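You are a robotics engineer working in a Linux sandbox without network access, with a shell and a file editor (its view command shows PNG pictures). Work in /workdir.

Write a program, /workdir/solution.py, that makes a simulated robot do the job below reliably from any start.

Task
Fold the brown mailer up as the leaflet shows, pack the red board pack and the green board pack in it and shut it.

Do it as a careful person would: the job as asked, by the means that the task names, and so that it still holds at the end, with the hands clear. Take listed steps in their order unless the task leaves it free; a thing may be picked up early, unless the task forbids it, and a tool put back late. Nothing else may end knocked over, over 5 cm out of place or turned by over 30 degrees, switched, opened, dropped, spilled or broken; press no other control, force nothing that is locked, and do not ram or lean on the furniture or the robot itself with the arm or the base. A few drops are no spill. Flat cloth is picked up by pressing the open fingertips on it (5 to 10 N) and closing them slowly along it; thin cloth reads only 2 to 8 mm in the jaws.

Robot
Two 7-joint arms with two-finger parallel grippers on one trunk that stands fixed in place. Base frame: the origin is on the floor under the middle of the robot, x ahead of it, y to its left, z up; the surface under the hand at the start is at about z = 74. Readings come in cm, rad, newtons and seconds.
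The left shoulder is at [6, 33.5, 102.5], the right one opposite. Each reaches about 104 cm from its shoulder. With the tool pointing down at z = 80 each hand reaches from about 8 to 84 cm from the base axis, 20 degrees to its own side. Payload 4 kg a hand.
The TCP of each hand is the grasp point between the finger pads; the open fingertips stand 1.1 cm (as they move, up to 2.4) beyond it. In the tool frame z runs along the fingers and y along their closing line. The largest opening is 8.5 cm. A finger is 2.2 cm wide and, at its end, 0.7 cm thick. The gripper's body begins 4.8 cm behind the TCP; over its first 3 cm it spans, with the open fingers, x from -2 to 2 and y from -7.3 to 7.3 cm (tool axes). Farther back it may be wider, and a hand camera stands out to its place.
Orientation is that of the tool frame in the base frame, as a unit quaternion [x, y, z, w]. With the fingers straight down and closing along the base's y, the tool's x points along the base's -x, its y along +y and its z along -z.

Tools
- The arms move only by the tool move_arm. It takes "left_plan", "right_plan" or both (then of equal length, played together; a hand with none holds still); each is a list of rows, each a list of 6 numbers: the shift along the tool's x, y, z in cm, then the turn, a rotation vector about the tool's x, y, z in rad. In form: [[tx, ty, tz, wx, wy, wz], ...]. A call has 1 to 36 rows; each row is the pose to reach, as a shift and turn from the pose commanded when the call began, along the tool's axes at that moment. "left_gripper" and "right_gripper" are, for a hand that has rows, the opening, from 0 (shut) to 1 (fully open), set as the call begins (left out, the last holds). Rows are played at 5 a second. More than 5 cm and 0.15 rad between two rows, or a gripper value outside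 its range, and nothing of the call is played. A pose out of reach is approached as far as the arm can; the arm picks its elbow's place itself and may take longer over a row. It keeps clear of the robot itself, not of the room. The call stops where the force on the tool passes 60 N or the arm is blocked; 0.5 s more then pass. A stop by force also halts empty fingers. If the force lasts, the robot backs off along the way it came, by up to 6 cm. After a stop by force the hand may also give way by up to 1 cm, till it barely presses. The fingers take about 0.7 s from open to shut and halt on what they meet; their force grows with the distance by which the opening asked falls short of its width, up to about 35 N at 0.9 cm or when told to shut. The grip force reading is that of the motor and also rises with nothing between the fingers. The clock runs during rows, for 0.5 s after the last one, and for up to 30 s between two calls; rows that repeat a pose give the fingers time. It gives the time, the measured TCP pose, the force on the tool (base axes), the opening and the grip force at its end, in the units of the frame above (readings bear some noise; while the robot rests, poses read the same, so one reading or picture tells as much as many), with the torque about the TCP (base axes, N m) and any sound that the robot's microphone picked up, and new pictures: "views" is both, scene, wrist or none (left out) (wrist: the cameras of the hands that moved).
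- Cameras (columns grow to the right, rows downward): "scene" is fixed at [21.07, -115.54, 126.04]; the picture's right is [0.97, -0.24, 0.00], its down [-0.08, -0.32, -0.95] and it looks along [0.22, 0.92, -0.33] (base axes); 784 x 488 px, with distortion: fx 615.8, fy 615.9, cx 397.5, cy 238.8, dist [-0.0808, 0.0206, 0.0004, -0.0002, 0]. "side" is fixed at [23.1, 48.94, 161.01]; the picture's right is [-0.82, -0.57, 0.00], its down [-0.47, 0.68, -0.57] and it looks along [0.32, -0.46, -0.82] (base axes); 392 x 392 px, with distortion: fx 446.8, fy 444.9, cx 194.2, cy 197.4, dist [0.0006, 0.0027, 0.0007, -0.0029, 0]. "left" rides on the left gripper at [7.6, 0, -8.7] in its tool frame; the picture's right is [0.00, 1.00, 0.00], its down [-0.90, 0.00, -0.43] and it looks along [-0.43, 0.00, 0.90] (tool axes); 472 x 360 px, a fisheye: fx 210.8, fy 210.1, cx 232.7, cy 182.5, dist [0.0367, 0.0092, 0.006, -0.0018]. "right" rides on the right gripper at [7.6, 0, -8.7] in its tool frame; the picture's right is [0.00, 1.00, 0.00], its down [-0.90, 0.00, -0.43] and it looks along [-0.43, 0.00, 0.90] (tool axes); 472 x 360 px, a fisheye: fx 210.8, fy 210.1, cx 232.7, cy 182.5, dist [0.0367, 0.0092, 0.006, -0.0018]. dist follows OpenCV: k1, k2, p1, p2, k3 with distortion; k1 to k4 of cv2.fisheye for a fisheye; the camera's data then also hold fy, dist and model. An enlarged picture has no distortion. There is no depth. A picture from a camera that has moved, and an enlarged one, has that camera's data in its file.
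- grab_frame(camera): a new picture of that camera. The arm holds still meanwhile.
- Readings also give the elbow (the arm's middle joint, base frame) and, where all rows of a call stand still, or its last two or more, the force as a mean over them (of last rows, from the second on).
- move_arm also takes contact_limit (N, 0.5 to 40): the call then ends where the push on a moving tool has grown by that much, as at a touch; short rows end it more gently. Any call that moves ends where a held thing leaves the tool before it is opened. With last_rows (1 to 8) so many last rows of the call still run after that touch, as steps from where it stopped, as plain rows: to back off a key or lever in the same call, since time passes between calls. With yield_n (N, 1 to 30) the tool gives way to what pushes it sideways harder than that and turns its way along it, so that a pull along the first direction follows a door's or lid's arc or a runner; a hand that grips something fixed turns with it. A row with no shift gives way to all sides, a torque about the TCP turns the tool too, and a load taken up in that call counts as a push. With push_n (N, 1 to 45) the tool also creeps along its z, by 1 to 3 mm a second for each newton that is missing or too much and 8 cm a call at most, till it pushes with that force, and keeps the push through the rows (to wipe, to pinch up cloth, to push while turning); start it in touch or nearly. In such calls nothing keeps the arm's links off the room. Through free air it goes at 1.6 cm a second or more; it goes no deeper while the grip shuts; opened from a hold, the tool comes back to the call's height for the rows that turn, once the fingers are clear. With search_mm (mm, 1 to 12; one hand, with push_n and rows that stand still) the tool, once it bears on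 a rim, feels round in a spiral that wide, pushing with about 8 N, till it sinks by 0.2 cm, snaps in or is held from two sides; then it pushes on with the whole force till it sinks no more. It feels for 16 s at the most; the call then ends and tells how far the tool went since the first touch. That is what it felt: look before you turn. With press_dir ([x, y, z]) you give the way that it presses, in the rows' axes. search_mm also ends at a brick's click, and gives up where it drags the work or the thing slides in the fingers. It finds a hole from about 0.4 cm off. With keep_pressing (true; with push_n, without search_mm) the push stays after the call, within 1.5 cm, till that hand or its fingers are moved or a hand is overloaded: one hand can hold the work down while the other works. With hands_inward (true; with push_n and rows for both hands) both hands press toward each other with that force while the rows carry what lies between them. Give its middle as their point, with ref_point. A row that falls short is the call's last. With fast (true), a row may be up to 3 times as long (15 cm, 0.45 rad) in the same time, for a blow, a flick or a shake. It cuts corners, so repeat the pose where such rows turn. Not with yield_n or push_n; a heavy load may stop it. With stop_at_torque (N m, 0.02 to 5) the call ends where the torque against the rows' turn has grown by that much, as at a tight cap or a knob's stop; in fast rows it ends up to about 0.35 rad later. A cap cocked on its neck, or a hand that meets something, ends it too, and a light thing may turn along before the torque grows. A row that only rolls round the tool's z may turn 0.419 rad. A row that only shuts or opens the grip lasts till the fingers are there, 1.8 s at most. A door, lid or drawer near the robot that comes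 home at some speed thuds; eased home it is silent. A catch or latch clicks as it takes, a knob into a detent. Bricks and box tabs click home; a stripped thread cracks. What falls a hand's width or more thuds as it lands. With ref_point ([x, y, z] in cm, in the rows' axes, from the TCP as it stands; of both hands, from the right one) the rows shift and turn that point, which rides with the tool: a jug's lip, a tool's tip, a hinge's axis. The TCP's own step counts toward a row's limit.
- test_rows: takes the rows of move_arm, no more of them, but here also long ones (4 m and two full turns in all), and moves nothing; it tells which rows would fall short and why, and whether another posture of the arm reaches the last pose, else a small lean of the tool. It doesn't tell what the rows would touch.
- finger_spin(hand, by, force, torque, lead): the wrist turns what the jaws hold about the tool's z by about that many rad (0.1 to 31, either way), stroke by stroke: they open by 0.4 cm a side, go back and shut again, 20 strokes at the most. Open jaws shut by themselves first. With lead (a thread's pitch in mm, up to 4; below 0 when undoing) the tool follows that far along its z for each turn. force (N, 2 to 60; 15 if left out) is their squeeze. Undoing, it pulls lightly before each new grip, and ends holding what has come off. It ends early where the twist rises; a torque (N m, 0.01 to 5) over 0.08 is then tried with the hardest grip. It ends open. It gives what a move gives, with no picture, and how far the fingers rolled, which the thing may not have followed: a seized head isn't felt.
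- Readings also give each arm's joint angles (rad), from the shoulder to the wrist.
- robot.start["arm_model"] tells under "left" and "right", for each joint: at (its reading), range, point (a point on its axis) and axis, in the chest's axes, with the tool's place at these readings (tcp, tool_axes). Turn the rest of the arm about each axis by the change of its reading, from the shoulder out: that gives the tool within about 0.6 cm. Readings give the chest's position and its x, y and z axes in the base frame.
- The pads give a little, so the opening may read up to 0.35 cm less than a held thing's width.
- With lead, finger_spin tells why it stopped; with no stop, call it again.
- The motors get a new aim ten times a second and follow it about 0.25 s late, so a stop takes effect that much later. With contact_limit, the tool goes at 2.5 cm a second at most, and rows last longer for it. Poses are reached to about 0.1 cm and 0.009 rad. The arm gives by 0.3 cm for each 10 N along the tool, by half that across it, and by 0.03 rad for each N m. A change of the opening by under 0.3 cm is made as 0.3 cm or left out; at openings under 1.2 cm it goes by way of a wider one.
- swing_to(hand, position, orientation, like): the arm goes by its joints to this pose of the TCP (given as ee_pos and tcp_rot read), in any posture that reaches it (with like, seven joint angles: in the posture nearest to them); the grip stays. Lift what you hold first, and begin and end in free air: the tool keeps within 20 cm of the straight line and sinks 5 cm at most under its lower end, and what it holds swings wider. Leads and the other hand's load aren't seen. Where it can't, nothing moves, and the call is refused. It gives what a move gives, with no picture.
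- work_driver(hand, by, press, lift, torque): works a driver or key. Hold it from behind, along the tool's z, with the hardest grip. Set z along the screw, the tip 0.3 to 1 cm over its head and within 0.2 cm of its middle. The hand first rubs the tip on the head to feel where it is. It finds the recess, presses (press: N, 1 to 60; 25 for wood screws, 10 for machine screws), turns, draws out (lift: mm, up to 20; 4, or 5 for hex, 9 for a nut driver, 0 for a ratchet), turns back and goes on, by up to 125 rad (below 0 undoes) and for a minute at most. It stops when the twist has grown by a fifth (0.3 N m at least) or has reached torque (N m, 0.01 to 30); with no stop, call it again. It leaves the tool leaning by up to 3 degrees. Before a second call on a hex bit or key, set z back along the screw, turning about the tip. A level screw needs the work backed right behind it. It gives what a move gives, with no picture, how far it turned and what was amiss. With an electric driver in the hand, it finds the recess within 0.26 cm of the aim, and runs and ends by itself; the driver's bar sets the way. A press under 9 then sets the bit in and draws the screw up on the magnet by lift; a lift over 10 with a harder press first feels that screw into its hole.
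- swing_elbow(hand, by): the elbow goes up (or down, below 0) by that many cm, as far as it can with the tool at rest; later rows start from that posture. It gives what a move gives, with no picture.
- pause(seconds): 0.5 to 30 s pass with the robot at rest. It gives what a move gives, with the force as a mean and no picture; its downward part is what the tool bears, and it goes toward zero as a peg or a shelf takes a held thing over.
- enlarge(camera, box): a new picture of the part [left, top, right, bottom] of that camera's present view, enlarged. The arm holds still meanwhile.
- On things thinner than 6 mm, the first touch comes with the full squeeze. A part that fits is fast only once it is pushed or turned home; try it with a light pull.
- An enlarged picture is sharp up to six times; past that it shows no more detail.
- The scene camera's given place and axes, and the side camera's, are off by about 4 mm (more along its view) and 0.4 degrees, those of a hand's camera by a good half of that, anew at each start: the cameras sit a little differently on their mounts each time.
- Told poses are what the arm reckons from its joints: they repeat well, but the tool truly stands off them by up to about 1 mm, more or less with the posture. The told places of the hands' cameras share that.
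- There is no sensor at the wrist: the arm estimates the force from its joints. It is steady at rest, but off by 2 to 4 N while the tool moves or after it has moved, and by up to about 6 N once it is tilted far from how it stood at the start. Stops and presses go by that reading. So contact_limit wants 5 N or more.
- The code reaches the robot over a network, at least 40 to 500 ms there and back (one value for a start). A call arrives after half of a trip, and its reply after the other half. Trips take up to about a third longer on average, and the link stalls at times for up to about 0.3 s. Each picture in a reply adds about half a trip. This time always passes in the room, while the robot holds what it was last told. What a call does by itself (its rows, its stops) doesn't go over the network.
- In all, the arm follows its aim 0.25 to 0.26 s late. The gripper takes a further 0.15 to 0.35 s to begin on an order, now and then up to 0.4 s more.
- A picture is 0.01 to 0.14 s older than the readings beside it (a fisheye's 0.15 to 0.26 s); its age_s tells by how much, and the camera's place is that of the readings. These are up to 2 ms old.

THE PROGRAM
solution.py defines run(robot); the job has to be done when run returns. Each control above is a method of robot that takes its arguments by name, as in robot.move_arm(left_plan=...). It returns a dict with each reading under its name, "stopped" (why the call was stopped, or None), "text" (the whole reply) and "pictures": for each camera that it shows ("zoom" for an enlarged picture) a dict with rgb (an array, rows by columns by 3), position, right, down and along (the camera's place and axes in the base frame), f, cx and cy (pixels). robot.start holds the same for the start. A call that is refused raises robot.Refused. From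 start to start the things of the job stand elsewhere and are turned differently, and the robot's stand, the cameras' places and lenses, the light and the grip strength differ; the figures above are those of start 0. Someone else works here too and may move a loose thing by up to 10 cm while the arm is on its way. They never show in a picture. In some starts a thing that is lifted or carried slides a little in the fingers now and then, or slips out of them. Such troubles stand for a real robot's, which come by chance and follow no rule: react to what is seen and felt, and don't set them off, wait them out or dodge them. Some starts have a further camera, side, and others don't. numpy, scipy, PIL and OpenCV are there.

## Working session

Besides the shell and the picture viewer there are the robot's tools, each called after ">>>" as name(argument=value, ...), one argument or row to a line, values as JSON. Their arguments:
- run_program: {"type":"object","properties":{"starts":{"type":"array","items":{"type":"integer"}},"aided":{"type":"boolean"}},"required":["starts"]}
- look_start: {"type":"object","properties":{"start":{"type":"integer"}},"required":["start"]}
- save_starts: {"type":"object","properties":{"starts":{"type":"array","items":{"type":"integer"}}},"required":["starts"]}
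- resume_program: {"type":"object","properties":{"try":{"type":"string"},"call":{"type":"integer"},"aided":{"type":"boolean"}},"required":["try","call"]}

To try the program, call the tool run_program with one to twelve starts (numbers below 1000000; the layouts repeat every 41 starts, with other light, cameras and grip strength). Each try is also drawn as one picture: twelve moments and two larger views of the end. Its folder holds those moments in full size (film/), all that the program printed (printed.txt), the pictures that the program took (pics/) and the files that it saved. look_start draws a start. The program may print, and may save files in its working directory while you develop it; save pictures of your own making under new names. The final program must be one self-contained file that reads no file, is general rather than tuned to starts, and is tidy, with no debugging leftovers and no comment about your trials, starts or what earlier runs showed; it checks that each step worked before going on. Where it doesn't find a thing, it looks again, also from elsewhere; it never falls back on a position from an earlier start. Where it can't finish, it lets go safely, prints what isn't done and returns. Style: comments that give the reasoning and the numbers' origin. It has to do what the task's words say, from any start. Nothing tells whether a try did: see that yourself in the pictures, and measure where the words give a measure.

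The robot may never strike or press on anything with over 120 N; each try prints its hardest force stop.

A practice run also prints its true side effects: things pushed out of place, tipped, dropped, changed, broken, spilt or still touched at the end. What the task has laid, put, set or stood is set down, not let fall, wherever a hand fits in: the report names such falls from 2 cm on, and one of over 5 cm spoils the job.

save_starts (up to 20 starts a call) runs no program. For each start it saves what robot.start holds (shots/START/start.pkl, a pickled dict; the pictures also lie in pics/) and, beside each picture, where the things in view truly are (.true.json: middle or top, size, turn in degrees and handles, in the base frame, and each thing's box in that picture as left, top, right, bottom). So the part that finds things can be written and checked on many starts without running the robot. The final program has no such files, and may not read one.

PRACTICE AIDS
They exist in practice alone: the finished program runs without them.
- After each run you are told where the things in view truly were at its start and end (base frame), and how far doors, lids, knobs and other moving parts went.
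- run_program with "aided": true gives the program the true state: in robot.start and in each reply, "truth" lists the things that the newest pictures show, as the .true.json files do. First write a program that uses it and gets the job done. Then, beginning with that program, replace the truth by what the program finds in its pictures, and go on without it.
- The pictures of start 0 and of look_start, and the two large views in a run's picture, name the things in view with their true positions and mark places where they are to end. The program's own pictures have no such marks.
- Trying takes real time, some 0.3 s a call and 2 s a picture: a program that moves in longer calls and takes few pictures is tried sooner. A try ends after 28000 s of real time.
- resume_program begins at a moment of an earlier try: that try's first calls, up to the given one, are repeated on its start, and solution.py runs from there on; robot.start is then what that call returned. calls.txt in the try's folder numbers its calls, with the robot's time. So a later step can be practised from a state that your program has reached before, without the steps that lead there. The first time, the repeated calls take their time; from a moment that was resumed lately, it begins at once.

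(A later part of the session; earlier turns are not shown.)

>>> run_program(
  starts=[8226,12323,12325,12327,12331,12333,12335,12336,12339,12302,12313,12329],
)

```text
start 8226: the program ran to its end; ended at 765 s after 371 calls; force stops 0; side effects: none; picture: runs/087_start8226/film.png
truly, at the start (base frame, cm): brown mailer middle [47.7, 14.1, 74.1], turned 174.0 degrees; red board pack middle [62.3, 26.6, 75.0], turned -103.0 degrees; brown mailer inside top [47.6, 13.7, 74.2], turned 174.0 degrees; green board pack middle [55.0, -24.9, 75.0], turned 74.0 degrees; brown mailer tuck flap middle [45.1, -9.1, 74.1], turned to -0.0 degrees (shut 90.0, open 0.0); brown mailer left lid wing middle [55.6, -2.9, 74.1], turned to 0.0 degrees (shut 90.0, open 0.0); brown mailer lid middle [46.0, -1.6, 74.1], turned to -0.0 degrees (shut 90.0, open 0.0); brown mailer front wall middle [48.5, 22.0, 74.1], turned to 0.0 degrees (shut 90.0, open 0.0); brown mailer right front ear middle [37.6, 23.0, 74.1], turned to -0.0 degrees (shut 90.0, open 0.0); brown mailer left front ear middle [59.5, 20.7, 74.1], turned to -0.0 degrees (shut 90.0, open 0.0); brown mailer left back ear middle [57.8, 5.2, 74.1], turned to 0.0 degrees (shut 90.0, open 0.0); brown mailer back wall middle [46.8, 6.2, 74.1], turned to -0.0 degrees (shut 90.0, open 0.0); brown mailer right outer wall middle [36.5, 15.3, 74.1], turned to -0.0 degrees (shut 90.0, open 0.0); brown mailer right lid wing middle [36.3, -0.8, 74.1], turned to 0.0 degrees (shut 90.0, open 0.0); brown mailer left outer wall middle [58.8, 12.9, 74.1], turned to -0.0 degrees (shut 90.0, open 0.0); brown mailer right wall top middle [34.0, 15.6, 74.1], turned to 0.0 degrees (shut 90.0, open 0.0)
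truly, at the end (base frame, cm): brown mailer middle [50.9, -0.9, 74.1], turned 89.0 degrees; red board pack middle [51.0, 2.7, 75.2], turned -90.0 degrees; brown mailer inside top [50.5, -0.9, 74.2], turned 89.0 degrees; green board pack middle [51.1, -4.4, 75.2], turned 89.0 degrees; brown mailer left wall top middle [50.7, -9.6, 78.8], turned to 91.4 degrees (shut 90.0, open 0.0); brown mailer right wall top middle [51.0, 7.7, 78.8], turned to 92.3 degrees (shut 90.0, open 0.0); brown mailer left outer wall middle [50.7, -9.8, 76.5], turned to 89.4 degrees (shut 90.0, open 0.0); brown mailer left lid wing middle [50.9, -9.0, 76.9], turned to 87.9 degrees (shut 90.0, open 0.0); brown mailer left inner wall middle [50.8, -9.3, 76.5], turned to 88.4 degrees (shut 90.0, open 0.0); brown mailer left back ear middle [47.6, -9.5, 76.2], turned to 89.5 degrees (shut 90.0, open 0.0); brown mailer left front ear middle [53.9, -9.6, 76.3], turned to 89.5 degrees (shut 90.0, open 0.0); brown mailer right outer wall middle [51.0, 7.9, 76.5], turned to 89.5 degrees (shut 90.0, open 0.0); brown mailer right lid wing middle [51.2, 7.1, 76.9], turned to 87.6 degrees (shut 90.0, open 0.0); brown mailer right inner wall middle [51.0, 7.4, 76.5], turned to 87.8 degrees (shut 90.0, open 0.0); brown mailer right back ear middle [47.9, 7.7, 76.2], turned to 89.5 degrees (shut 90.0, open 0.0); brown mailer right front ear middle [54.2, 7.6, 76.3], turned to 89.5 degrees (shut 90.0, open 0.0)
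truly, parts that move: brown mailer tuck flap turns from 90 (shut) to 0 (open) degrees: -0 at the start, -6.5 to 108.3 on the way, 88.2 at the end; brown mailer left lid wing turns from 90 (shut) to 0 (open) degrees: 0 at the start, 0 to 148.8 on the way, 87.9 at the end; brown mailer lid turns from 90 (shut) to 0 (open) degrees: -0 at the start, -14.8 to 91.3 on the way, 91.3 at the end; brown mailer front wall turns from 90 (shut) to 0 (open) degrees: 0 at the start, 0 to 149.3 on the way, 89.5 at the end; brown mailer right front ear turns from 90 (shut) to 0 (open) degrees: -0 at the start, -27.7 to 156.9 on the way, 89.5 at the end; brown mailer left front ear turns from 90 (shut) to 0 (open) degrees: -0 at the start, -27.7 to 154.4 on the way, 89.5 at the end; brown mailer left back ear turns from 90 (shut) to 0 (open) degrees: 0 at the start, -22.4 to 151.3 on the way, 89.5 at the end; brown mailer back wall turns from 90 (shut) to 0 (open) degrees: -0 at the start, -0.2 to 150.1 on the way, 90.1 at the end
The mailer is folded, holds both packs and is shut.

start 12323: the program ran to its end; ended at 836 s after 376 calls; force stops 0; side effects: none; picture: runs/087_start12323/film.png
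truly, at the start (base frame, cm): brown mailer middle [61.7, -1.0, 74.1], turned -65.0 degrees; red board pack middle [48.7, 26.8, 75.0], turned 15.0 degrees; brown mailer inside top [62.1, -0.8, 74.2], turned -65.0 degrees; green board pack middle [76.0, -24.0, 75.0], turned 27.0 degrees; brown mailer left inner wall middle [54.7, 13.7, 74.1], turned to 0.0 degrees (shut 90.0, open 0.0); brown mailer left wall top middle [55.8, 11.4, 74.1], turned to 0.0 degrees (shut 90.0, open 0.0); brown mailer left outer wall middle [56.9, 9.1, 74.1], turned to -0.0 degrees (shut 90.0, open 0.0); brown mailer left front ear middle [50.0, 5.6, 74.1], turned to -0.0 degrees (shut 90.0, open 0.0); brown mailer left back ear middle [64.0, 12.3, 74.1], turned to 0.0 degrees (shut 90.0, open 0.0); brown mailer left lid wing middle [72.0, 14.7, 74.1], turned to 0.0 degrees (shut 90.0, open 0.0); brown mailer front wall middle [54.6, -4.4, 74.1], turned to 0.0 degrees (shut 90.0, open 0.0); brown mailer back wall middle [68.9, 2.4, 74.1], turned to -0.0 degrees (shut 90.0, open 0.0); brown mailer lid middle [76.0, 5.8, 74.1], turned to -0.0 degrees (shut 90.0, open 0.0); brown mailer right outer wall middle [66.5, -11.1, 74.1], turned to 0.0 degrees (shut 90.0, open 0.0); green hose plug middle [71.2, -61.6, 74.7], turned 0.0 degrees; brown mailer tuck flap middle [82.8, 9.0, 74.1], turned to -0.0 degrees (shut 90.0, open 0.0)
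truly, at the end (base frame, cm): brown mailer middle [54.8, 0.9, 74.1], turned 91.0 degrees; red board pack middle [55.2, 4.6, 75.2], turned 92.0 degrees; brown mailer inside top [54.4, 0.9, 74.2], turned 91.0 degrees; green board pack middle [55.1, -2.4, 75.2], turned -89.0 degrees; brown mailer right wall top middle [54.6, 9.5, 78.8], turned to 91.9 degrees (shut 90.0, open 0.0); brown mailer left wall top middle [55.0, -7.7, 78.8], turned to 96.6 degrees (shut 90.0, open 0.0); brown mailer right back ear middle [51.5, 9.5, 76.2], turned to 89.5 degrees (shut 90.0, open 0.0); brown mailer right outer wall middle [54.6, 9.8, 76.5], turned to 89.5 degrees (shut 90.0, open 0.0); brown mailer right lid wing middle [54.8, 9.0, 76.9], turned to 87.4 degrees (shut 90.0, open 0.0); brown mailer right inner wall middle [54.6, 9.3, 76.5], turned to 88.3 degrees (shut 90.0, open 0.0); brown mailer right front ear middle [57.8, 9.6, 76.3], turned to 89.5 degrees (shut 90.0, open 0.0); brown mailer left back ear middle [51.8, -7.8, 76.2], turned to 89.5 degrees (shut 90.0, open 0.0); brown mailer left outer wall middle [55.0, -7.9, 76.5], turned to 89.5 degrees (shut 90.0, open 0.0); brown mailer left lid wing middle [55.1, -7.2, 76.9], turned to 87.1 degrees (shut 90.0, open 0.0); brown mailer left inner wall middle [55.0, -7.5, 76.4], turned to 83.9 degrees (shut 90.0, open 0.0); brown mailer left front ear middle [58.2, -7.6, 76.3], turned to 89.5 degrees (shut 90.0, open 0.0)
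truly, parts that move: brown mailer left inner wall turns from 90 (shut) to 0 (open) degrees: 0 at the start, -33 to 105.7 on the way, 83.9 at the end; brown mailer left wall top turns from 90 (shut) to 0 (open) degrees: 0 at the start, 0 to 137.4 on the way, 96.6 at the end; brown mailer left outer wall turns from 90 (shut) to 0 (open) degrees: -0 at the start, -0.2 to 90.5 on the way, 89.5 at the end; brown mailer left front ear turns from 90 (shut) to 0 (open) degrees: -0 at the start, -27.7 to 158 on the way, 89.5 at the end; brown mailer left back ear turns from 90 (shut) to 0 (open) degrees: 0 at the start, -21.3 to 153.2 on the way, 89.5 at the end; brown mailer left lid wing turns from 90 (shut) to 0 (open) degrees: 0 at the start, 0 to 149.8 on the way, 87.1 at the end; brown mailer front wall turns from 90 (shut) to 0 (open) degrees: 0 at the start, 0 to 149.5 on the way, 89.4 at the end; brown mailer back wall turns from 90 (shut) to 0 (open) degrees: -0 at the start, -0.1 to 149.7 on the way, 90.7 at the end
The mailer is folded, holds both packs and is shut.

start 12325: the program ran to its end; ended at 843 s after 396 calls; force stops 0; side effects: none; picture: runs/087_start12325/film.png
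truly, at the start (base frame, cm): brown mailer middle [39.3, 7.5, 74.1], turned -108.0 degrees; red board pack middle [67.1, 29.8, 75.0], turned -128.0 degrees; brown mailer inside top [39.7, 7.4, 74.2], turned -108.0 degrees; green board pack middle [52.8, -15.2, 75.0], turned -145.0 degrees; brown mailer left inner wall middle [44.5, 23.0, 74.1], turned to 0.0 degrees (shut 90.0, open 0.0); brown mailer left wall top middle [43.7, 20.6, 74.1], turned to 0.0 degrees (shut 90.0, open 0.0); brown mailer left outer wall middle [42.9, 18.1, 74.1], turned to -0.0 degrees (shut 90.0, open 0.0); brown mailer left back ear middle [50.2, 15.5, 74.1], turned to 0.0 degrees (shut 90.0, open 0.0); brown mailer left front ear middle [35.4, 20.4, 74.1], turned to -0.0 degrees (shut 90.0, open 0.0); brown mailer right lid wing middle [51.5, -6.8, 74.1], turned to 0.0 degrees (shut 90.0, open 0.0); brown mailer left lid wing middle [57.6, 11.7, 74.1], turned to 0.0 degrees (shut 90.0, open 0.0); brown mailer right back ear middle [43.3, -5.4, 74.1], turned to 0.0 degrees (shut 90.0, open 0.0); brown mailer back wall middle [46.9, 5.0, 74.1], turned to -0.0 degrees (shut 90.0, open 0.0); brown mailer front wall middle [31.8, 10.0, 74.1], turned to 0.0 degrees (shut 90.0, open 0.0); brown mailer right inner wall middle [34.2, -8.0, 74.1], turned to 0.0 degrees (shut 90.0, open 0.0); brown mailer right wall top middle [35.0, -5.5, 74.1], turned to 0.0 degrees (shut 90.0, open 0.0)
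truly, at the end (base frame, cm): brown mailer middle [50.8, -1.1, 74.1], turned 89.0 degrees; red board pack middle [51.1, 2.8, 75.2], turned -91.0 degrees; brown mailer inside top [50.4, -1.1, 74.2], turned 89.0 degrees; green board pack middle [51.1, -4.4, 75.2], turned -91.0 degrees; brown mailer left wall top middle [50.7, -9.7, 78.8], turned to 92.3 degrees (shut 90.0, open 0.0); brown mailer right wall top middle [51.0, 7.6, 78.8], turned to 90.3 degrees (shut 90.0, open 0.0); brown mailer left outer wall middle [50.7, -9.9, 76.5], turned to 89.4 degrees (shut 90.0, open 0.0); brown mailer left lid wing middle [50.8, -9.1, 76.9], turned to 88.6 degrees (shut 90.0, open 0.0); brown mailer left inner wall middle [50.7, -9.4, 76.5], turned to 86.8 degrees (shut 90.0, open 0.0); brown mailer left back ear middle [47.5, -9.6, 76.2], turned to 89.5 degrees (shut 90.0, open 0.0); brown mailer left front ear middle [53.9, -9.7, 76.3], turned to 89.5 degrees (shut 90.0, open 0.0); brown mailer right outer wall middle [51.0, 7.8, 76.5], turned to 89.5 degrees (shut 90.0, open 0.0); brown mailer right lid wing middle [51.2, 7.0, 76.9], turned to 87.5 degrees (shut 90.0, open 0.0); brown mailer right inner wall middle [51.0, 7.3, 76.5], turned to 89.9 degrees (shut 90.0, open 0.0); brown mailer right back ear middle [47.9, 7.6, 76.2], turned to 89.5 degrees (shut 90.0, open 0.0); brown mailer right front ear middle [54.2, 7.5, 76.3], turned to 89.5 degrees (shut 90.0, open 0.0)
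truly, parts that move: brown mailer left inner wall turns from 90 (shut) to 0 (open) degrees: 0 at the start, -31.4 to 89.2 on the way, 86.8 at the end; brown mailer left wall top turns from 90 (shut) to 0 (open) degrees: 0 at the start, 0 to 137 on the way, 92.3 at the end; brown mailer left outer wall turns from 90 (shut) to 0 (open) degrees: -0 at the start, -0.1 to 90.5 on the way, 89.4 at the end; brown mailer left back ear turns from 90 (shut) to 0 (open) degrees: 0 at the start, -25.1 to 154.5 on the way, 89.5 at the end; brown mailer left front ear turns from 90 (shut) to 0 (open) degrees: -0 at the start, -27.7 to 155.8 on the way, 89.5 at the end; brown mailer right lid wing turns from 90 (shut) to 0 (open) degrees: 0 at the start, -0.7 to 150.4 on the way, 87.5 at the end; brown mailer left lid wing turns from 90 (shut) to 0 (open) degrees: 0 at the start, -1.2 to 152.7 on the way, 88.6 at the end; brown mailer right back ear turns from 90 (shut) to 0 (open) degrees: 0 at the start, -25.1 to 153.6 on the way, 89.5 at the end
The mailer is folded, holds both packs and is shut.

start 12327: the program ran to its end; ended at 698 s after 329 calls; force stops 0; side effects: none; picture: runs/087_start12327/film.png
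truly, at the start (base frame, cm): brown mailer middle [52.4, -9.9, 74.1], turned 38.0 degrees; red board pack middle [59.2, 25.1, 75.0], turned -94.0 degrees; brown mailer inside top [52.2, -9.6, 74.2], turned 38.0 degrees; green board pack middle [49.2, -36.0, 75.0], turned 112.0 degrees; brown mailer left front ear middle [48.6, -22.8, 74.1], turned to -0.0 degrees (shut 90.0, open 0.0); brown mailer left wall top middle [41.6, -18.4, 74.1], turned to 0.0 degrees (shut 90.0, open 0.0); brown mailer left inner wall middle [39.6, -20.0, 74.1], turned to 0.0 degrees (shut 90.0, open 0.0); brown mailer left outer wall middle [43.6, -16.8, 74.1], turned to -0.0 degrees (shut 90.0, open 0.0); brown mailer right lid wing middle [50.1, 8.7, 74.1], turned to 0.0 degrees (shut 90.0, open 0.0); brown mailer front wall middle [57.3, -16.1, 74.1], turned to 0.0 degrees (shut 90.0, open 0.0); brown mailer lid middle [42.7, 2.5, 74.1], turned to -0.0 degrees (shut 90.0, open 0.0); brown mailer tuck flap middle [38.0, 8.4, 74.1], turned to 0.0 degrees (shut 90.0, open 0.0); brown mailer left back ear middle [38.9, -10.6, 74.1], turned to 0.0 degrees (shut 90.0, open 0.0); brown mailer right back ear middle [56.3, 3.0, 74.1], turned to 0.0 degrees (shut 90.0, open 0.0); brown mailer back wall middle [47.5, -3.6, 74.1], turned to -0.0 degrees (shut 90.0, open 0.0); brown mailer left lid wing middle [34.9, -3.3, 74.1], turned to 0.0 degrees (shut 90.0, open 0.0)
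truly, at the end (base frame, cm): brown mailer middle [51.0, 1.1, 74.1], turned 89.0 degrees; red board pack middle [51.3, 4.8, 75.2], turned -91.0 degrees; brown mailer inside top [50.6, 1.1, 74.2], turned 89.0 degrees; green board pack middle [51.1, -2.2, 75.2], turned 88.0 degrees; brown mailer right wall top middle [51.3, 9.7, 78.8], turned to 90.7 degrees (shut 90.0, open 0.0); brown mailer left wall top middle [50.8, -7.5, 78.8], turned to 91.6 degrees (shut 90.0, open 0.0); brown mailer right outer wall middle [51.3, 9.9, 76.5], turned to 89.5 degrees (shut 90.0, open 0.0); brown mailer right lid wing middle [51.4, 9.2, 76.9], turned to 87.3 degrees (shut 90.0, open 0.0); brown mailer right inner wall middle [51.2, 9.5, 76.5], turned to 89.7 degrees (shut 90.0, open 0.0); brown mailer right back ear middle [48.1, 9.8, 76.2], turned to 89.5 degrees (shut 90.0, open 0.0); brown mailer right front ear middle [54.5, 9.6, 76.3], turned to 89.5 degrees (shut 90.0, open 0.0); brown mailer left outer wall middle [50.8, -7.8, 76.5], turned to 89.4 degrees (shut 90.0, open 0.0); brown mailer left lid wing middle [51.0, -7.0, 76.9], turned to 88.3 degrees (shut 90.0, open 0.0); brown mailer left inner wall middle [50.8, -7.3, 76.5], turned to 87.8 degrees (shut 90.0, open 0.0); brown mailer left back ear middle [47.7, -7.4, 76.2], turned to 89.5 degrees (shut 90.0, open 0.0); brown mailer left front ear middle [54.0, -7.6, 76.3], turned to 89.5 degrees (shut 90.0, open 0.0)
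truly, parts that move: brown mailer left front ear turns from 90 (shut) to 0 (open) degrees: -0 at the start, -27.4 to 153.7 on the way, 89.5 at the end; brown mailer left wall top turns from 90 (shut) to 0 (open) degrees: 0 at the start, 0 to 134 on the way, 91.6 at the end; brown mailer left inner wall turns from 90 (shut) to 0 (open) degrees: 0 at the start, -29.7 to 101.9 on the way, 87.8 at the end; brown mailer left outer wall turns from 90 (shut) to 0 (open) degrees: -0 at the start, -0 to 90.5 on the way, 89.4 at the end; brown mailer right lid wing turns from 90 (shut) to 0 (open) degrees: 0 at the start, -1.5 to 152.3 on the way, 87.3 at the end; brown mailer front wall turns from 90 (shut) to 0 (open) degrees: 0 at the start, 0 to 148.7 on the way, 89.4 at the end; brown mailer lid turns from 90 (shut) to 0 (open) degrees: -0 at the start, -15.1 to 91.1 on the way, 91.1 at the end; brown mailer tuck flap turns from 90 (shut) to 0 (open) degrees: 0 at the start, -11.8 to 107.5 on the way, 88.3 at the end
The mailer is folded, holds both packs and is shut.

start 12331: the program ran to its end; ended at 943 s after 407 calls; force stops 0; side effects: none; picture: runs/087_start12331/film.png
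truly, at the start (base frame, cm): brown mailer middle [46.8, -7.5, 74.1], turned -115.0 degrees; red board pack middle [63.0, 16.5, 75.0], turned 74.0 degrees; brown mailer inside top [47.2, -7.7, 74.2], turned -115.0 degrees; green board pack middle [44.8, -30.5, 75.0], turned 38.0 degrees; brown mailer left inner wall middle [53.6, 7.3, 74.1], turned to 0.0 degrees (shut 90.0, open 0.0); brown mailer left wall top middle [52.5, 5.0, 74.1], turned to 0.0 degrees (shut 90.0, open 0.0); brown mailer right back ear middle [49.3, -20.8, 74.1], turned to 0.0 degrees (shut 90.0, open 0.0); brown mailer left outer wall middle [51.4, 2.7, 74.1], turned to -0.0 degrees (shut 90.0, open 0.0); brown mailer right inner wall middle [40.0, -22.4, 74.1], turned to 0.0 degrees (shut 90.0, open 0.0); brown mailer left front ear middle [44.3, 5.7, 74.1], turned to -0.0 degrees (shut 90.0, open 0.0); brown mailer right wall top middle [41.1, -20.1, 74.1], turned to 0.0 degrees (shut 90.0, open 0.0); brown mailer right outer wall middle [42.1, -17.7, 74.1], turned to 0.0 degrees (shut 90.0, open 0.0); brown mailer right lid wing middle [57.4, -23.0, 74.1], turned to 0.0 degrees (shut 90.0, open 0.0); brown mailer left back ear middle [58.5, -0.7, 74.1], turned to 0.0 degrees (shut 90.0, open 0.0); brown mailer back wall middle [54.0, -10.8, 74.1], turned to -0.0 degrees (shut 90.0, open 0.0); brown mailer right front ear middle [35.1, -14.3, 74.1], turned to -0.0 degrees (shut 90.0, open 0.0)
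truly, at the end (base frame, cm): brown mailer middle [50.9, -0.8, 74.1], turned 90.0 degrees; red board pack middle [51.2, 2.6, 75.2], turned 89.0 degrees; brown mailer inside top [50.5, -0.8, 74.2], turned 90.0 degrees; green board pack middle [51.2, -4.1, 75.2], turned 89.0 degrees; brown mailer left wall top middle [50.8, -9.5, 78.8], turned to 90.5 degrees (shut 90.0, open 0.0); brown mailer right wall top middle [51.0, 7.8, 78.8], turned to 92.6 degrees (shut 90.0, open 0.0); brown mailer left outer wall middle [50.8, -9.7, 76.5], turned to 89.5 degrees (shut 90.0, open 0.0); brown mailer left lid wing middle [51.0, -8.9, 76.9], turned to 87.4 degrees (shut 90.0, open 0.0); brown mailer left inner wall middle [50.8, -9.2, 76.5], turned to 89.8 degrees (shut 90.0, open 0.0); brown mailer left back ear middle [47.7, -9.4, 76.2], turned to 89.5 degrees (shut 90.0, open 0.0); brown mailer left front ear middle [54.0, -9.5, 76.3], turned to 89.5 degrees (shut 90.0, open 0.0); brown mailer right outer wall middle [51.0, 8.0, 76.5], turned to 89.5 degrees (shut 90.0, open 0.0); brown mailer right lid wing middle [51.1, 7.2, 76.9], turned to 87.6 degrees (shut 90.0, open 0.0); brown mailer right inner wall middle [51.0, 7.5, 76.5], turned to 87.4 degrees (shut 90.0, open 0.0); brown mailer right back ear middle [47.8, 7.8, 76.2], turned to 89.5 degrees (shut 90.0, open 0.0); brown mailer right front ear middle [54.2, 7.8, 76.3], turned to 89.5 degrees (shut 90.0, open 0.0)
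truly, parts that move: brown mailer left inner wall turns from 90 (shut) to 0 (open) degrees: 0 at the start, -27.9 to 104.9 on the way, 89.8 at the end; brown mailer left wall top turns from 90 (shut) to 0 (open) degrees: 0 at the start, 0 to 130.9 on the way, 90.5 at the end; brown mailer right back ear turns from 90 (shut) to 0 (open) degrees: 0 at the start, -21.9 to 154.1 on the way, 89.5 at the end; brown mailer left outer wall turns from 90 (shut) to 0 (open) degrees: -0 at the start, -0.2 to 90.5 on the way, 89.5 at the end; brown mailer right inner wall turns from 90 (shut) to 0 (open) degrees: 0 at the start, -27.4 to 97.5 on the way, 87.4 at the end; brown mailer left front ear turns from 90 (shut) to 0 (open) degrees: -0 at the start, -27.7 to 154.9 on the way, 89.5 at the end; brown mailer right wall top turns from 90 (shut) to 0 (open) degrees: 0 at the start, 0 to 131.8 on the way, 92.6 at the end; brown mailer right outer wall turns from 90 (shut) to 0 (open) degrees: 0 at the start, -0.1 to 90.5 on the way, 89.5 at the end
The mailer is folded, holds both packs and is shut.

start 12333: the program ran to its end; ended at 827 s after 357 calls; force stops 0; side effects: none; picture: runs/087_start12333/film.png
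truly, at the start (base frame, cm): brown mailer middle [51.3, -3.1, 74.1], turned -121.0 degrees; red board pack middle [64.5, 26.8, 75.0], turned 20.0 degrees; brown mailer inside top [51.6, -3.3, 74.2], turned -121.0 degrees; green board pack middle [69.5, -21.9, 75.2], turned -149.0 degrees; brown mailer left front ear middle [50.3, 10.4, 74.1], turned to -0.0 degrees (shut 90.0, open 0.0); brown mailer left inner wall middle [59.7, 10.9, 74.1], turned to -0.0 degrees (shut 90.0, open 0.0); brown mailer left wall top middle [58.4, 8.7, 74.1], turned to -0.0 degrees (shut 90.0, open 0.0); brown mailer left outer wall middle [57.1, 6.5, 74.1], turned to -0.0 degrees (shut 90.0, open 0.0); brown mailer front wall middle [44.5, 1.0, 74.1], turned to -0.0 degrees (shut 90.0, open 0.0); brown mailer left back ear middle [63.7, 2.3, 74.1], turned to -0.0 degrees (shut 90.0, open 0.0); brown mailer right wall top middle [44.1, -14.8, 74.1], turned to 0.0 degrees (shut 90.0, open 0.0); brown mailer right inner wall middle [42.8, -17.0, 74.1], turned to 0.0 degrees (shut 90.0, open 0.0); brown mailer right outer wall middle [45.5, -12.6, 74.1], turned to 0.0 degrees (shut 90.0, open 0.0); brown mailer right front ear middle [38.9, -8.4, 74.1], turned to 0.0 degrees (shut 90.0, open 0.0); brown mailer right back ear middle [52.2, -16.5, 74.1], turned to 0.0 degrees (shut 90.0, open 0.0); brown mailer back wall middle [58.1, -7.2, 74.1], turned to -0.0 degrees (shut 90.0, open 0.0)
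truly, at the end (base frame, cm): brown mailer middle [50.9, -0.8, 74.1], turned 89.0 degrees; red board pack middle [51.3, 2.8, 75.2], turned 89.0 degrees; brown mailer inside top [50.5, -0.8, 74.2], turned 89.0 degrees; green board pack middle [51.2, -4.0, 75.2], turned -91.0 degrees; brown mailer left wall top middle [50.7, -9.4, 78.8], turned to 90.5 degrees (shut 90.0, open 0.0); brown mailer right wall top middle [51.1, 7.9, 78.8], turned to 92.0 degrees (shut 90.0, open 0.0); brown mailer left outer wall middle [50.7, -9.6, 76.5], turned to 89.4 degrees (shut 90.0, open 0.0); brown mailer left lid wing middle [50.9, -8.8, 76.9], turned to 87.9 degrees (shut 90.0, open 0.0); brown mailer left inner wall middle [50.7, -9.1, 76.5], turned to 89.3 degrees (shut 90.0, open 0.0); brown mailer left back ear middle [47.6, -9.3, 76.2], turned to 89.5 degrees (shut 90.0, open 0.0); brown mailer left front ear middle [53.9, -9.4, 76.3], turned to 89.5 degrees (shut 90.0, open 0.0); brown mailer right outer wall middle [51.1, 8.1, 76.5], turned to 89.5 degrees (shut 90.0, open 0.0); brown mailer right lid wing middle [51.2, 7.3, 76.9], turned to 87.4 degrees (shut 90.0, open 0.0); brown mailer right inner wall middle [51.1, 7.6, 76.5], turned to 88.2 degrees (shut 90.0, open 0.0); brown mailer right back ear middle [47.9, 7.9, 76.2], turned to 89.5 degrees (shut 90.0, open 0.0); brown mailer right front ear middle [54.3, 7.8, 76.3], turned to 89.5 degrees (shut 90.0, open 0.0)
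truly, parts that move: brown mailer left front ear turns from 90 (shut) to 0 (open) degrees: -0 at the start, -27.7 to 155 on the way, 89.5 at the end; brown mailer left inner wall turns from 90 (shut) to 0 (open) degrees: -0 at the start, -29.3 to 105.4 on the way, 89.3 at the end; brown mailer left wall top turns from 90 (shut) to 0 (open) degrees: -0 at the start, -0 to 134.5 on the way, 90.5 at the end; brown mailer left outer wall turns from 90 (shut) to 0 (open) degrees: -0 at the start, -0.2 to 90.5 on the way, 89.4 at the end; brown mailer front wall turns from 90 (shut) to 0 (open) degrees: -0 at the start, -0 to 149.7 on the way, 89.4 at the end; brown mailer left back ear turns from 90 (shut) to 0 (open) degrees: -0 at the start, -23.8 to 155.3 on the way, 89.5 at the end; brown mailer right wall top turns from 90 (shut) to 0 (open) degrees: 0 at the start, 0 to 135 on the way, 92 at the end; brown mailer right inner wall turns from 90 (shut) to 0 (open) degrees: 0 at the start, -30.7 to 104.6 on the way, 88.2 at the end
The mailer is folded, holds both packs and is shut.

start 12335: the program ran to its end; ended at 836 s after 338 calls; force stops 0; side effects: none; picture: runs/087_start12335/film.png
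truly, at the start (base frame, cm): brown mailer middle [51.9, 0.5, 74.1], turned -120.0 degrees; red board pack middle [70.2, 26.3, 75.0], turned -147.0 degrees; brown mailer inside top [52.2, 0.3, 74.2], turned -120.0 degrees; green board pack middle [49.6, -25.7, 75.0], turned -45.0 degrees; brown mailer left front ear middle [50.6, 13.9, 74.1], turned to -0.0 degrees (shut 90.0, open 0.0); brown mailer left inner wall middle [60.0, 14.6, 74.1], turned to 0.0 degrees (shut 90.0, open 0.0); brown mailer left wall top middle [58.7, 12.4, 74.1], turned to 0.0 degrees (shut 90.0, open 0.0); brown mailer left outer wall middle [57.4, 10.2, 74.1], turned to -0.0 degrees (shut 90.0, open 0.0); brown mailer right inner wall middle [43.8, -13.7, 74.1], turned to 0.0 degrees (shut 90.0, open 0.0); brown mailer right wall top middle [45.0, -11.5, 74.1], turned to 0.0 degrees (shut 90.0, open 0.0); brown mailer front wall middle [45.0, 4.4, 74.1], turned to 0.0 degrees (shut 90.0, open 0.0); brown mailer right outer wall middle [46.3, -9.2, 74.1], turned to -0.0 degrees (shut 90.0, open 0.0); brown mailer right back ear middle [53.2, -13.0, 74.1], turned to 0.0 degrees (shut 90.0, open 0.0); brown mailer right front ear middle [39.6, -5.2, 74.1], turned to -0.0 degrees (shut 90.0, open 0.0); brown mailer left back ear middle [64.1, 6.2, 74.1], turned to 0.0 degrees (shut 90.0, open 0.0); brown mailer right lid wing middle [61.0, -15.9, 74.1], turned to 0.0 degrees (shut 90.0, open 0.0)
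truly, at the end (base frame, cm): brown mailer middle [50.9, -0.9, 74.1], turned 89.0 degrees; red board pack middle [51.4, 2.8, 75.2], turned 89.0 degrees; brown mailer inside top [50.5, -0.8, 74.2], turned 89.0 degrees; green board pack middle [51.1, -4.1, 75.2], turned -92.0 degrees; brown mailer left wall top middle [50.7, -9.5, 78.8], turned to 90.1 degrees (shut 90.0, open 0.0); brown mailer right wall top middle [51.0, 7.8, 78.8], turned to 92.9 degrees (shut 90.0, open 0.0); brown mailer left outer wall middle [50.7, -9.7, 76.5], turned to 89.4 degrees (shut 90.0, open 0.0); brown mailer left lid wing middle [50.9, -8.9, 76.9], turned to 87.9 degrees (shut 90.0, open 0.0); brown mailer left inner wall middle [50.7, -9.2, 76.5], turned to 89.8 degrees (shut 90.0, open 0.0); brown mailer left back ear middle [47.6, -9.4, 76.2], turned to 89.5 degrees (shut 90.0, open 0.0); brown mailer left front ear middle [53.9, -9.5, 76.3], turned to 89.5 degrees (shut 90.0, open 0.0); brown mailer right outer wall middle [51.0, 8.0, 76.5], turned to 89.5 degrees (shut 90.0, open 0.0); brown mailer right lid wing middle [51.2, 7.2, 76.9], turned to 87.3 degrees (shut 90.0, open 0.0); brown mailer right inner wall middle [51.0, 7.5, 76.5], turned to 87.4 degrees (shut 90.0, open 0.0); brown mailer right back ear middle [47.9, 7.8, 76.2], turned to 89.5 degrees (shut 90.0, open 0.0); brown mailer right front ear middle [54.2, 7.7, 76.3], turned to 89.5 degrees (shut 90.0, open 0.0)
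truly, parts that move: brown mailer left front ear turns from 90 (shut) to 0 (open) degrees: -0 at the start, -26.4 to 157.2 on the way, 89.5 at the end; brown mailer left inner wall turns from 90 (shut) to 0 (open) degrees: 0 at the start, -31.2 to 106.5 on the way, 89.8 at the end; brown mailer left wall top turns from 90 (shut) to 0 (open) degrees: 0 at the start, 0 to 134.1 on the way, 90.1 at the end; brown mailer left outer wall turns from 90 (shut) to 0 (open) degrees: -0 at the start, -0.1 to 90.5 on the way, 89.4 at the end; brown mailer right inner wall turns from 90 (shut) to 0 (open) degrees: 0 at the start, -32.5 to 99.7 on the way, 87.4 at the end; brown mailer right wall top turns from 90 (shut) to 0 (open) degrees: 0 at the start, 0 to 139.2 on the way, 92.9 at the end; brown mailer front wall turns from 90 (shut) to 0 (open) degrees: 0 at the start, 0 to 148.3 on the way, 89.3 at the end; brown mailer right outer wall turns from 90 (shut) to 0 (open) degrees: -0 at the start, -0 to 90.5 on the way, 89.5 at the end
The mailer is folded, holds both packs and is shut.

start 12336: the program ran to its end; ended at 894 s after 397 calls; force stops 0; side effects: none; picture: runs/087_start12336/film.png
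truly, at the start (base frame, cm): brown mailer middle [54.1, 1.7, 74.1], turned -147.0 degrees; red board pack middle [61.6, 21.4, 75.0], turned 24.0 degrees; brown mailer inside top [54.3, 1.3, 74.2], turned -147.0 degrees; green board pack middle [52.1, -28.5, 75.0], turned 95.0 degrees; brown mailer left front ear middle [59.1, 14.2, 74.1], turned to -0.0 degrees (shut 90.0, open 0.0); brown mailer front wall middle [49.8, 8.3, 74.1], turned to 0.0 degrees (shut 90.0, open 0.0); brown mailer right lid wing middle [54.7, -17.1, 74.1], turned to 0.0 degrees (shut 90.0, open 0.0); brown mailer right back ear middle [49.1, -10.9, 74.1], turned to 0.0 degrees (shut 90.0, open 0.0); brown mailer lid middle [62.7, -11.6, 74.1], turned to -0.0 degrees (shut 90.0, open 0.0); brown mailer left outer wall middle [63.5, 7.8, 74.1], turned to -0.0 degrees (shut 90.0, open 0.0); brown mailer left wall top middle [65.7, 9.2, 74.1], turned to 0.0 degrees (shut 90.0, open 0.0); brown mailer right wall top middle [42.6, -5.8, 74.1], turned to 0.0 degrees (shut 90.0, open 0.0); brown mailer right inner wall middle [40.4, -7.2, 74.1], turned to 0.0 degrees (shut 90.0, open 0.0); brown mailer tuck flap middle [66.8, -17.9, 74.1], turned to -0.0 degrees (shut 90.0, open 0.0); brown mailer right outer wall middle [44.7, -4.4, 74.1], turned to -0.0 degrees (shut 90.0, open 0.0); brown mailer back wall middle [58.4, -5.0, 74.1], turned to -0.0 degrees (shut 90.0, open 0.0)
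truly, at the end (base frame, cm): brown mailer middle [50.9, -1.1, 74.1], turned 88.0 degrees; red board pack middle [51.1, 2.5, 75.2], turned 88.0 degrees; brown mailer inside top [50.5, -1.1, 74.2], turned 88.0 degrees; green board pack middle [51.1, -4.4, 75.2], turned 88.0 degrees; brown mailer left wall top middle [50.6, -9.7, 78.8], turned to 90.4 degrees (shut 90.0, open 0.0); brown mailer right wall top middle [51.2, 7.5, 78.8], turned to 90.5 degrees (shut 90.0, open 0.0); brown mailer left outer wall middle [50.6, -9.9, 76.5], turned to 89.4 degrees (shut 90.0, open 0.0); brown mailer left lid wing middle [50.8, -9.1, 76.9], turned to 88.4 degrees (shut 90.0, open 0.0); brown mailer left inner wall middle [50.6, -9.5, 76.5], turned to 89.2 degrees (shut 90.0, open 0.0); brown mailer left front ear middle [53.8, -9.8, 76.3], turned to 89.5 degrees (shut 90.0, open 0.0); brown mailer left back ear middle [47.5, -9.6, 76.2], turned to 89.5 degrees (shut 90.0, open 0.0); brown mailer right outer wall middle [51.2, 7.7, 76.5], turned to 89.5 degrees (shut 90.0, open 0.0); brown mailer right lid wing middle [51.4, 7.0, 76.9], turned to 87.4 degrees (shut 90.0, open 0.0); brown mailer right back ear middle [48.1, 7.6, 76.2], turned to 89.5 degrees (shut 90.0, open 0.0); brown mailer right inner wall middle [51.2, 7.3, 76.5], turned to 89.8 degrees (shut 90.0, open 0.0); brown mailer right front ear middle [54.4, 7.4, 76.3], turned to 89.5 degrees (shut 90.0, open 0.0)
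truly, parts that move: brown mailer left front ear turns from 90 (shut) to 0 (open) degrees: -0 at the start, -27.7 to 154.6 on the way, 89.5 at the end; brown mailer front wall turns from 90 (shut) to 0 (open) degrees: 0 at the start, 0 to 149.5 on the way, 89.3 at the end; brown mailer right lid wing turns from 90 (shut) to 0 (open) degrees: 0 at the start, 0 to 153.9 on the way, 87.4 at the end; brown mailer right back ear turns from 90 (shut) to 0 (open) degrees: 0 at the start, -21.1 to 152.9 on the way, 89.5 at the end; brown mailer lid turns from 90 (shut) to 0 (open) degrees: -0 at the start, -14.7 to 91 on the way, 91 at the end; brown mailer left outer wall turns from 90 (shut) to 0 (open) degrees: -0 at the start, -0.1 to 90.5 on the way, 89.4 at the end; brown mailer left wall top turns from 90 (shut) to 0 (open) degrees: 0 at the start, 0 to 131.3 on the way, 90.4 at the end; brown mailer right wall top turns from 90 (shut) to 0 (open) degrees: 0 at the start, 0 to 133.8 on the way, 90.5 at the end
The mailer is folded, holds both packs and is shut.

start 12339: the program ran to its end; ended at 899 s after 385 calls; force stops 0; side effects: none; picture: runs/087_start12339/film.png
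truly, at the start (base frame, cm): brown mailer middle [40.7, 14.8, 74.1], turned -100.0 degrees; red board pack middle [57.9, 37.2, 75.0], turned -78.0 degrees; brown mailer inside top [41.1, 14.7, 74.2], turned -100.0 degrees; green board pack middle [62.8, -14.9, 75.0], turned -26.0 degrees; green hose plug middle [56.2, -51.6, 74.7], turned 0.0 degrees; red hose plug middle [60.4, -53.1, 74.7], turned 0.0 degrees; yellow hose plug middle [64.6, -51.6, 74.7], turned 0.0 degrees; white hose plug middle [68.8, -53.1, 74.7], turned 0.0 degrees; brown mailer left inner wall middle [43.4, 30.9, 74.1], turned to 0.0 degrees (shut 90.0, open 0.0); brown mailer left wall top middle [43.0, 28.4, 74.1], turned to 0.0 degrees (shut 90.0, open 0.0); blue hose plug middle [73.0, -51.6, 74.7], turned 0.0 degrees; brown mailer left back ear middle [50.2, 24.4, 74.1], turned to 0.0 degrees (shut 90.0, open 0.0); brown mailer left outer wall middle [42.6, 25.8, 74.1], turned to -0.0 degrees (shut 90.0, open 0.0); brown mailer left lid wing middle [58.2, 21.7, 74.1], turned to 0.0 degrees (shut 90.0, open 0.0); window mask middle [64.5, 80.0, 75.5], turned -88.0 degrees; brown mailer left front ear middle [34.9, 26.9, 74.1], turned to -0.0 degrees (shut 90.0, open 0.0)
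truly, at the end (base frame, cm): brown mailer middle [51.2, -1.0, 74.1], turned 90.0 degrees; red board pack middle [51.5, 2.6, 75.2], turned -90.0 degrees; brown mailer inside top [50.8, -1.0, 74.2], turned 90.0 degrees; green board pack middle [51.3, -4.2, 75.2], turned -90.0 degrees; brown mailer left wall top middle [51.2, -9.6, 78.8], turned to 90.9 degrees (shut 90.0, open 0.0); brown mailer right wall top middle [51.2, 7.7, 78.8], turned to 92.0 degrees (shut 90.0, open 0.0); brown mailer left outer wall middle [51.2, -9.8, 76.5], turned to 89.4 degrees (shut 90.0, open 0.0); brown mailer left lid wing middle [51.3, -9.0, 76.9], turned to 87.9 degrees (shut 90.0, open 0.0); brown mailer left inner wall middle [51.2, -9.3, 76.5], turned to 88.9 degrees (shut 90.0, open 0.0); brown mailer left back ear middle [48.0, -9.6, 76.2], turned to 89.5 degrees (shut 90.0, open 0.0); brown mailer left front ear middle [54.4, -9.6, 76.3], turned to 89.5 degrees (shut 90.0, open 0.0); brown mailer right outer wall middle [51.2, 7.9, 76.5], turned to 89.5 degrees (shut 90.0, open 0.0); brown mailer right lid wing middle [51.3, 7.1, 76.9], turned to 87.4 degrees (shut 90.0, open 0.0); brown mailer right inner wall middle [51.2, 7.4, 76.5], turned to 88.3 degrees (shut 90.0, open 0.0); brown mailer right back ear middle [48.0, 7.6, 76.2], turned to 89.5 degrees (shut 90.0, open 0.0); brown mailer right front ear middle [54.4, 7.6, 76.3], turned to 89.5 degrees (shut 90.0, open 0.0)
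truly, parts that move: brown mailer left inner wall turns from 90 (shut) to 0 (open) degrees: 0 at the start, -30.2 to 102.4 on the way, 88.9 at the end; brown mailer left wall top turns from 90 (shut) to 0 (open) degrees: 0 at the start, 0 to 134.3 on the way, 90.9 at the end; brown mailer left back ear turns from 90 (shut) to 0 (open) degrees: 0 at the start, -20.5 to 153.4 on the way, 89.5 at the end; brown mailer left outer wall turns from 90 (shut) to 0 (open) degrees: -0 at the start, -0.2 to 90.5 on the way, 89.4 at the end; brown mailer left lid wing turns from 90 (shut) to 0 (open) degrees: 0 at the start, 0 to 152.3 on the way, 87.9 at the end; brown mailer left front ear turns from 90 (shut) to 0 (open) degrees: -0 at the start, -27.7 to 154.7 on the way, 89.5 at the end; brown mailer back wall turns from 90 (shut) to 0 (open) degrees: -0 at the start, -0.1 to 149.4 on the way, 90.5 at the end; brown mailer lid turns from 90 (shut) to 0 (open) degrees: -0 at the start, -15.9 to 91.1 on the way, 91.1 at the end
The mailer is folded, holds both packs and is shut.

start 12302: the program ran to its end; ended at 803 s after 355 calls; force stops 0; side effects: none; picture: runs/087_start12302/film.png
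truly, at the start (base frame, cm): brown mailer middle [44.7, 13.1, 74.1], turned 21.0 degrees; red board pack middle [55.1, 44.5, 75.0], turned -110.0 degrees; brown mailer inside top [44.5, 13.4, 74.2], turned 21.0 degrees; green board pack middle [52.7, -15.8, 75.0], turned 47.0 degrees; brown mailer left front ear middle [37.2, 1.9, 74.1], turned to -0.0 degrees (shut 90.0, open 0.0); brown mailer front wall middle [47.5, 5.7, 74.1], turned to 0.0 degrees (shut 90.0, open 0.0); brown mailer right lid wing middle [48.1, 31.5, 74.1], turned to 0.0 degrees (shut 90.0, open 0.0); brown mailer left outer wall middle [34.2, 9.1, 74.1], turned to -0.0 degrees (shut 90.0, open 0.0); brown mailer tuck flap middle [36.5, 34.9, 74.1], turned to -0.0 degrees (shut 90.0, open 0.0); brown mailer right back ear middle [52.2, 24.2, 74.1], turned to 0.0 degrees (shut 90.0, open 0.0); brown mailer left wall top middle [31.8, 8.2, 74.1], turned to 0.0 degrees (shut 90.0, open 0.0); brown mailer right front ear middle [57.8, 9.7, 74.1], turned to -0.0 degrees (shut 90.0, open 0.0); brown mailer left inner wall middle [29.4, 7.3, 74.1], turned to 0.0 degrees (shut 90.0, open 0.0); brown mailer lid middle [39.1, 27.8, 74.1], turned to -0.0 degrees (shut 90.0, open 0.0); brown mailer right outer wall middle [55.2, 17.0, 74.1], turned to -0.0 degrees (shut 90.0, open 0.0); brown mailer right inner wall middle [60.0, 18.8, 74.1], turned to 0.0 degrees (shut 90.0, open 0.0)
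truly, at the end (base frame, cm): brown mailer middle [50.7, 0.8, 74.1], turned 91.0 degrees; red board pack middle [50.7, 4.5, 75.2], turned -88.0 degrees; brown mailer inside top [50.3, 0.8, 74.2], turned 91.0 degrees; green board pack middle [51.2, -2.5, 75.2], turned 92.0 degrees; brown mailer right wall top middle [50.5, 9.5, 78.8], turned to 91.2 degrees (shut 90.0, open 0.0); brown mailer left wall top middle [51.0, -7.8, 78.8], turned to 90.5 degrees (shut 90.0, open 0.0); brown mailer right outer wall middle [50.5, 9.7, 76.5], turned to 89.5 degrees (shut 90.0, open 0.0); brown mailer right lid wing middle [50.7, 8.9, 76.9], turned to 87.3 degrees (shut 90.0, open 0.0); brown mailer right inner wall middle [50.5, 9.2, 76.5], turned to 89.1 degrees (shut 90.0, open 0.0); brown mailer right front ear middle [53.7, 9.5, 76.3], turned to 89.5 degrees (shut 90.0, open 0.0); brown mailer right back ear middle [47.4, 9.4, 76.2], turned to 89.5 degrees (shut 90.0, open 0.0); brown mailer left outer wall middle [51.0, -8.0, 76.5], turned to 89.4 degrees (shut 90.0, open 0.0); brown mailer left lid wing middle [51.1, -7.2, 76.9], turned to 88.6 degrees (shut 90.0, open 0.0); brown mailer left inner wall middle [51.0, -7.5, 76.5], turned to 88.6 degrees (shut 90.0, open 0.0); brown mailer left back ear middle [47.8, -7.9, 76.2], turned to 89.5 degrees (shut 90.0, open 0.0); brown mailer left front ear middle [54.2, -7.7, 76.3], turned to 89.5 degrees (shut 90.0, open 0.0)
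truly, parts that move: brown mailer left front ear turns from 90 (shut) to 0 (open) degrees: -0 at the start, -27.6 to 157.2 on the way, 89.5 at the end; brown mailer front wall turns from 90 (shut) to 0 (open) degrees: 0 at the start, 0 to 148.7 on the way, 89.3 at the end; brown mailer right lid wing turns from 90 (shut) to 0 (open) degrees: 0 at the start, -0.1 to 150.3 on the way, 87.3 at the end; brown mailer left outer wall turns from 90 (shut) to 0 (open) degrees: -0 at the start, -0 to 90.5 on the way, 89.4 at the end; brown mailer tuck flap turns from 90 (shut) to 0 (open) degrees: -0 at the start, -7.1 to 107.9 on the way, 88.3 at the end; brown mailer right back ear turns from 90 (shut) to 0 (open) degrees: 0 at the start, -25 to 154.1 on the way, 89.5 at the end; brown mailer left wall top turns from 90 (shut) to 0 (open) degrees: 0 at the start, 0 to 134.3 on the way, 90.5 at the end; brown mailer right front ear turns from 90 (shut) to 0 (open) degrees: -0 at the start, -27.6 to 158.1 on the way, 89.5 at the end
The mailer is folded, holds both packs and is shut.

start 12313: the program ran to its end; ended at 839 s after 387 calls; force stops 0; side effects: none; picture: runs/087_start12313/film.png
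truly, at the start (base frame, cm): brown mailer middle [61.0, 15.8, 74.1], turned -55.0 degrees; red board pack middle [64.9, 40.4, 75.0], turned -178.0 degrees; brown mailer inside top [61.4, 16.0, 74.2], turned -55.0 degrees; green board pack middle [71.6, -11.9, 75.0], turned 20.0 degrees; brown mailer right front ear middle [60.9, 2.3, 74.1], turned to -0.0 degrees (shut 90.0, open 0.0); brown mailer left inner wall middle [51.8, 29.2, 74.1], turned to 0.0 degrees (shut 90.0, open 0.0); brown mailer left wall top middle [53.2, 27.2, 74.1], turned to 0.0 degrees (shut 90.0, open 0.0); brown mailer right inner wall middle [70.3, 2.4, 74.1], turned to 0.0 degrees (shut 90.0, open 0.0); brown mailer right wall top middle [68.9, 4.4, 74.1], turned to 0.0 degrees (shut 90.0, open 0.0); brown mailer front wall middle [54.5, 11.3, 74.1], turned to 0.0 degrees (shut 90.0, open 0.0); brown mailer right outer wall middle [67.4, 6.6, 74.1], turned to -0.0 degrees (shut 90.0, open 0.0); brown mailer left outer wall middle [54.7, 25.0, 74.1], turned to -0.0 degrees (shut 90.0, open 0.0); brown mailer left back ear middle [61.2, 29.3, 74.1], turned to 0.0 degrees (shut 90.0, open 0.0); brown mailer left front ear middle [48.4, 20.5, 74.1], turned to -0.0 degrees (shut 90.0, open 0.0); brown mailer left lid wing middle [68.8, 32.9, 74.1], turned to 0.0 degrees (shut 90.0, open 0.0); brown mailer right back ear middle [73.7, 11.2, 74.1], turned to 0.0 degrees (shut 90.0, open 0.0)
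truly, at the end (base frame, cm): brown mailer middle [54.2, 1.1, 74.1], turned 91.0 degrees; red board pack middle [54.6, 4.9, 75.2], turned -89.0 degrees; brown mailer inside top [53.8, 1.1, 74.2], turned 91.0 degrees; green board pack middle [54.6, -2.1, 75.2], turned 91.0 degrees; brown mailer right wall top middle [54.1, 9.7, 78.8], turned to 91.7 degrees (shut 90.0, open 0.0); brown mailer left wall top middle [54.3, -7.6, 78.8], turned to 90.9 degrees (shut 90.0, open 0.0); brown mailer right outer wall middle [54.1, 9.9, 76.5], turned to 89.5 degrees (shut 90.0, open 0.0); brown mailer right back ear middle [50.9, 9.6, 76.2], turned to 89.5 degrees (shut 90.0, open 0.0); brown mailer right lid wing middle [54.3, 9.1, 76.9], turned to 87.6 degrees (shut 90.0, open 0.0); brown mailer right inner wall middle [54.1, 9.4, 76.5], turned to 88.4 degrees (shut 90.0, open 0.0); brown mailer right front ear middle [57.3, 9.7, 76.3], turned to 89.5 degrees (shut 90.0, open 0.0); brown mailer left back ear middle [51.2, -7.6, 76.2], turned to 89.5 degrees (shut 90.0, open 0.0); brown mailer left outer wall middle [54.3, -7.8, 76.5], turned to 89.4 degrees (shut 90.0, open 0.0); brown mailer left lid wing middle [54.5, -7.0, 76.9], turned to 88.3 degrees (shut 90.0, open 0.0); brown mailer left inner wall middle [54.3, -7.3, 76.5], turned to 88.6 degrees (shut 90.0, open 0.0); brown mailer left front ear middle [57.5, -7.5, 76.3], turned to 89.5 degrees (shut 90.0, open 0.0)
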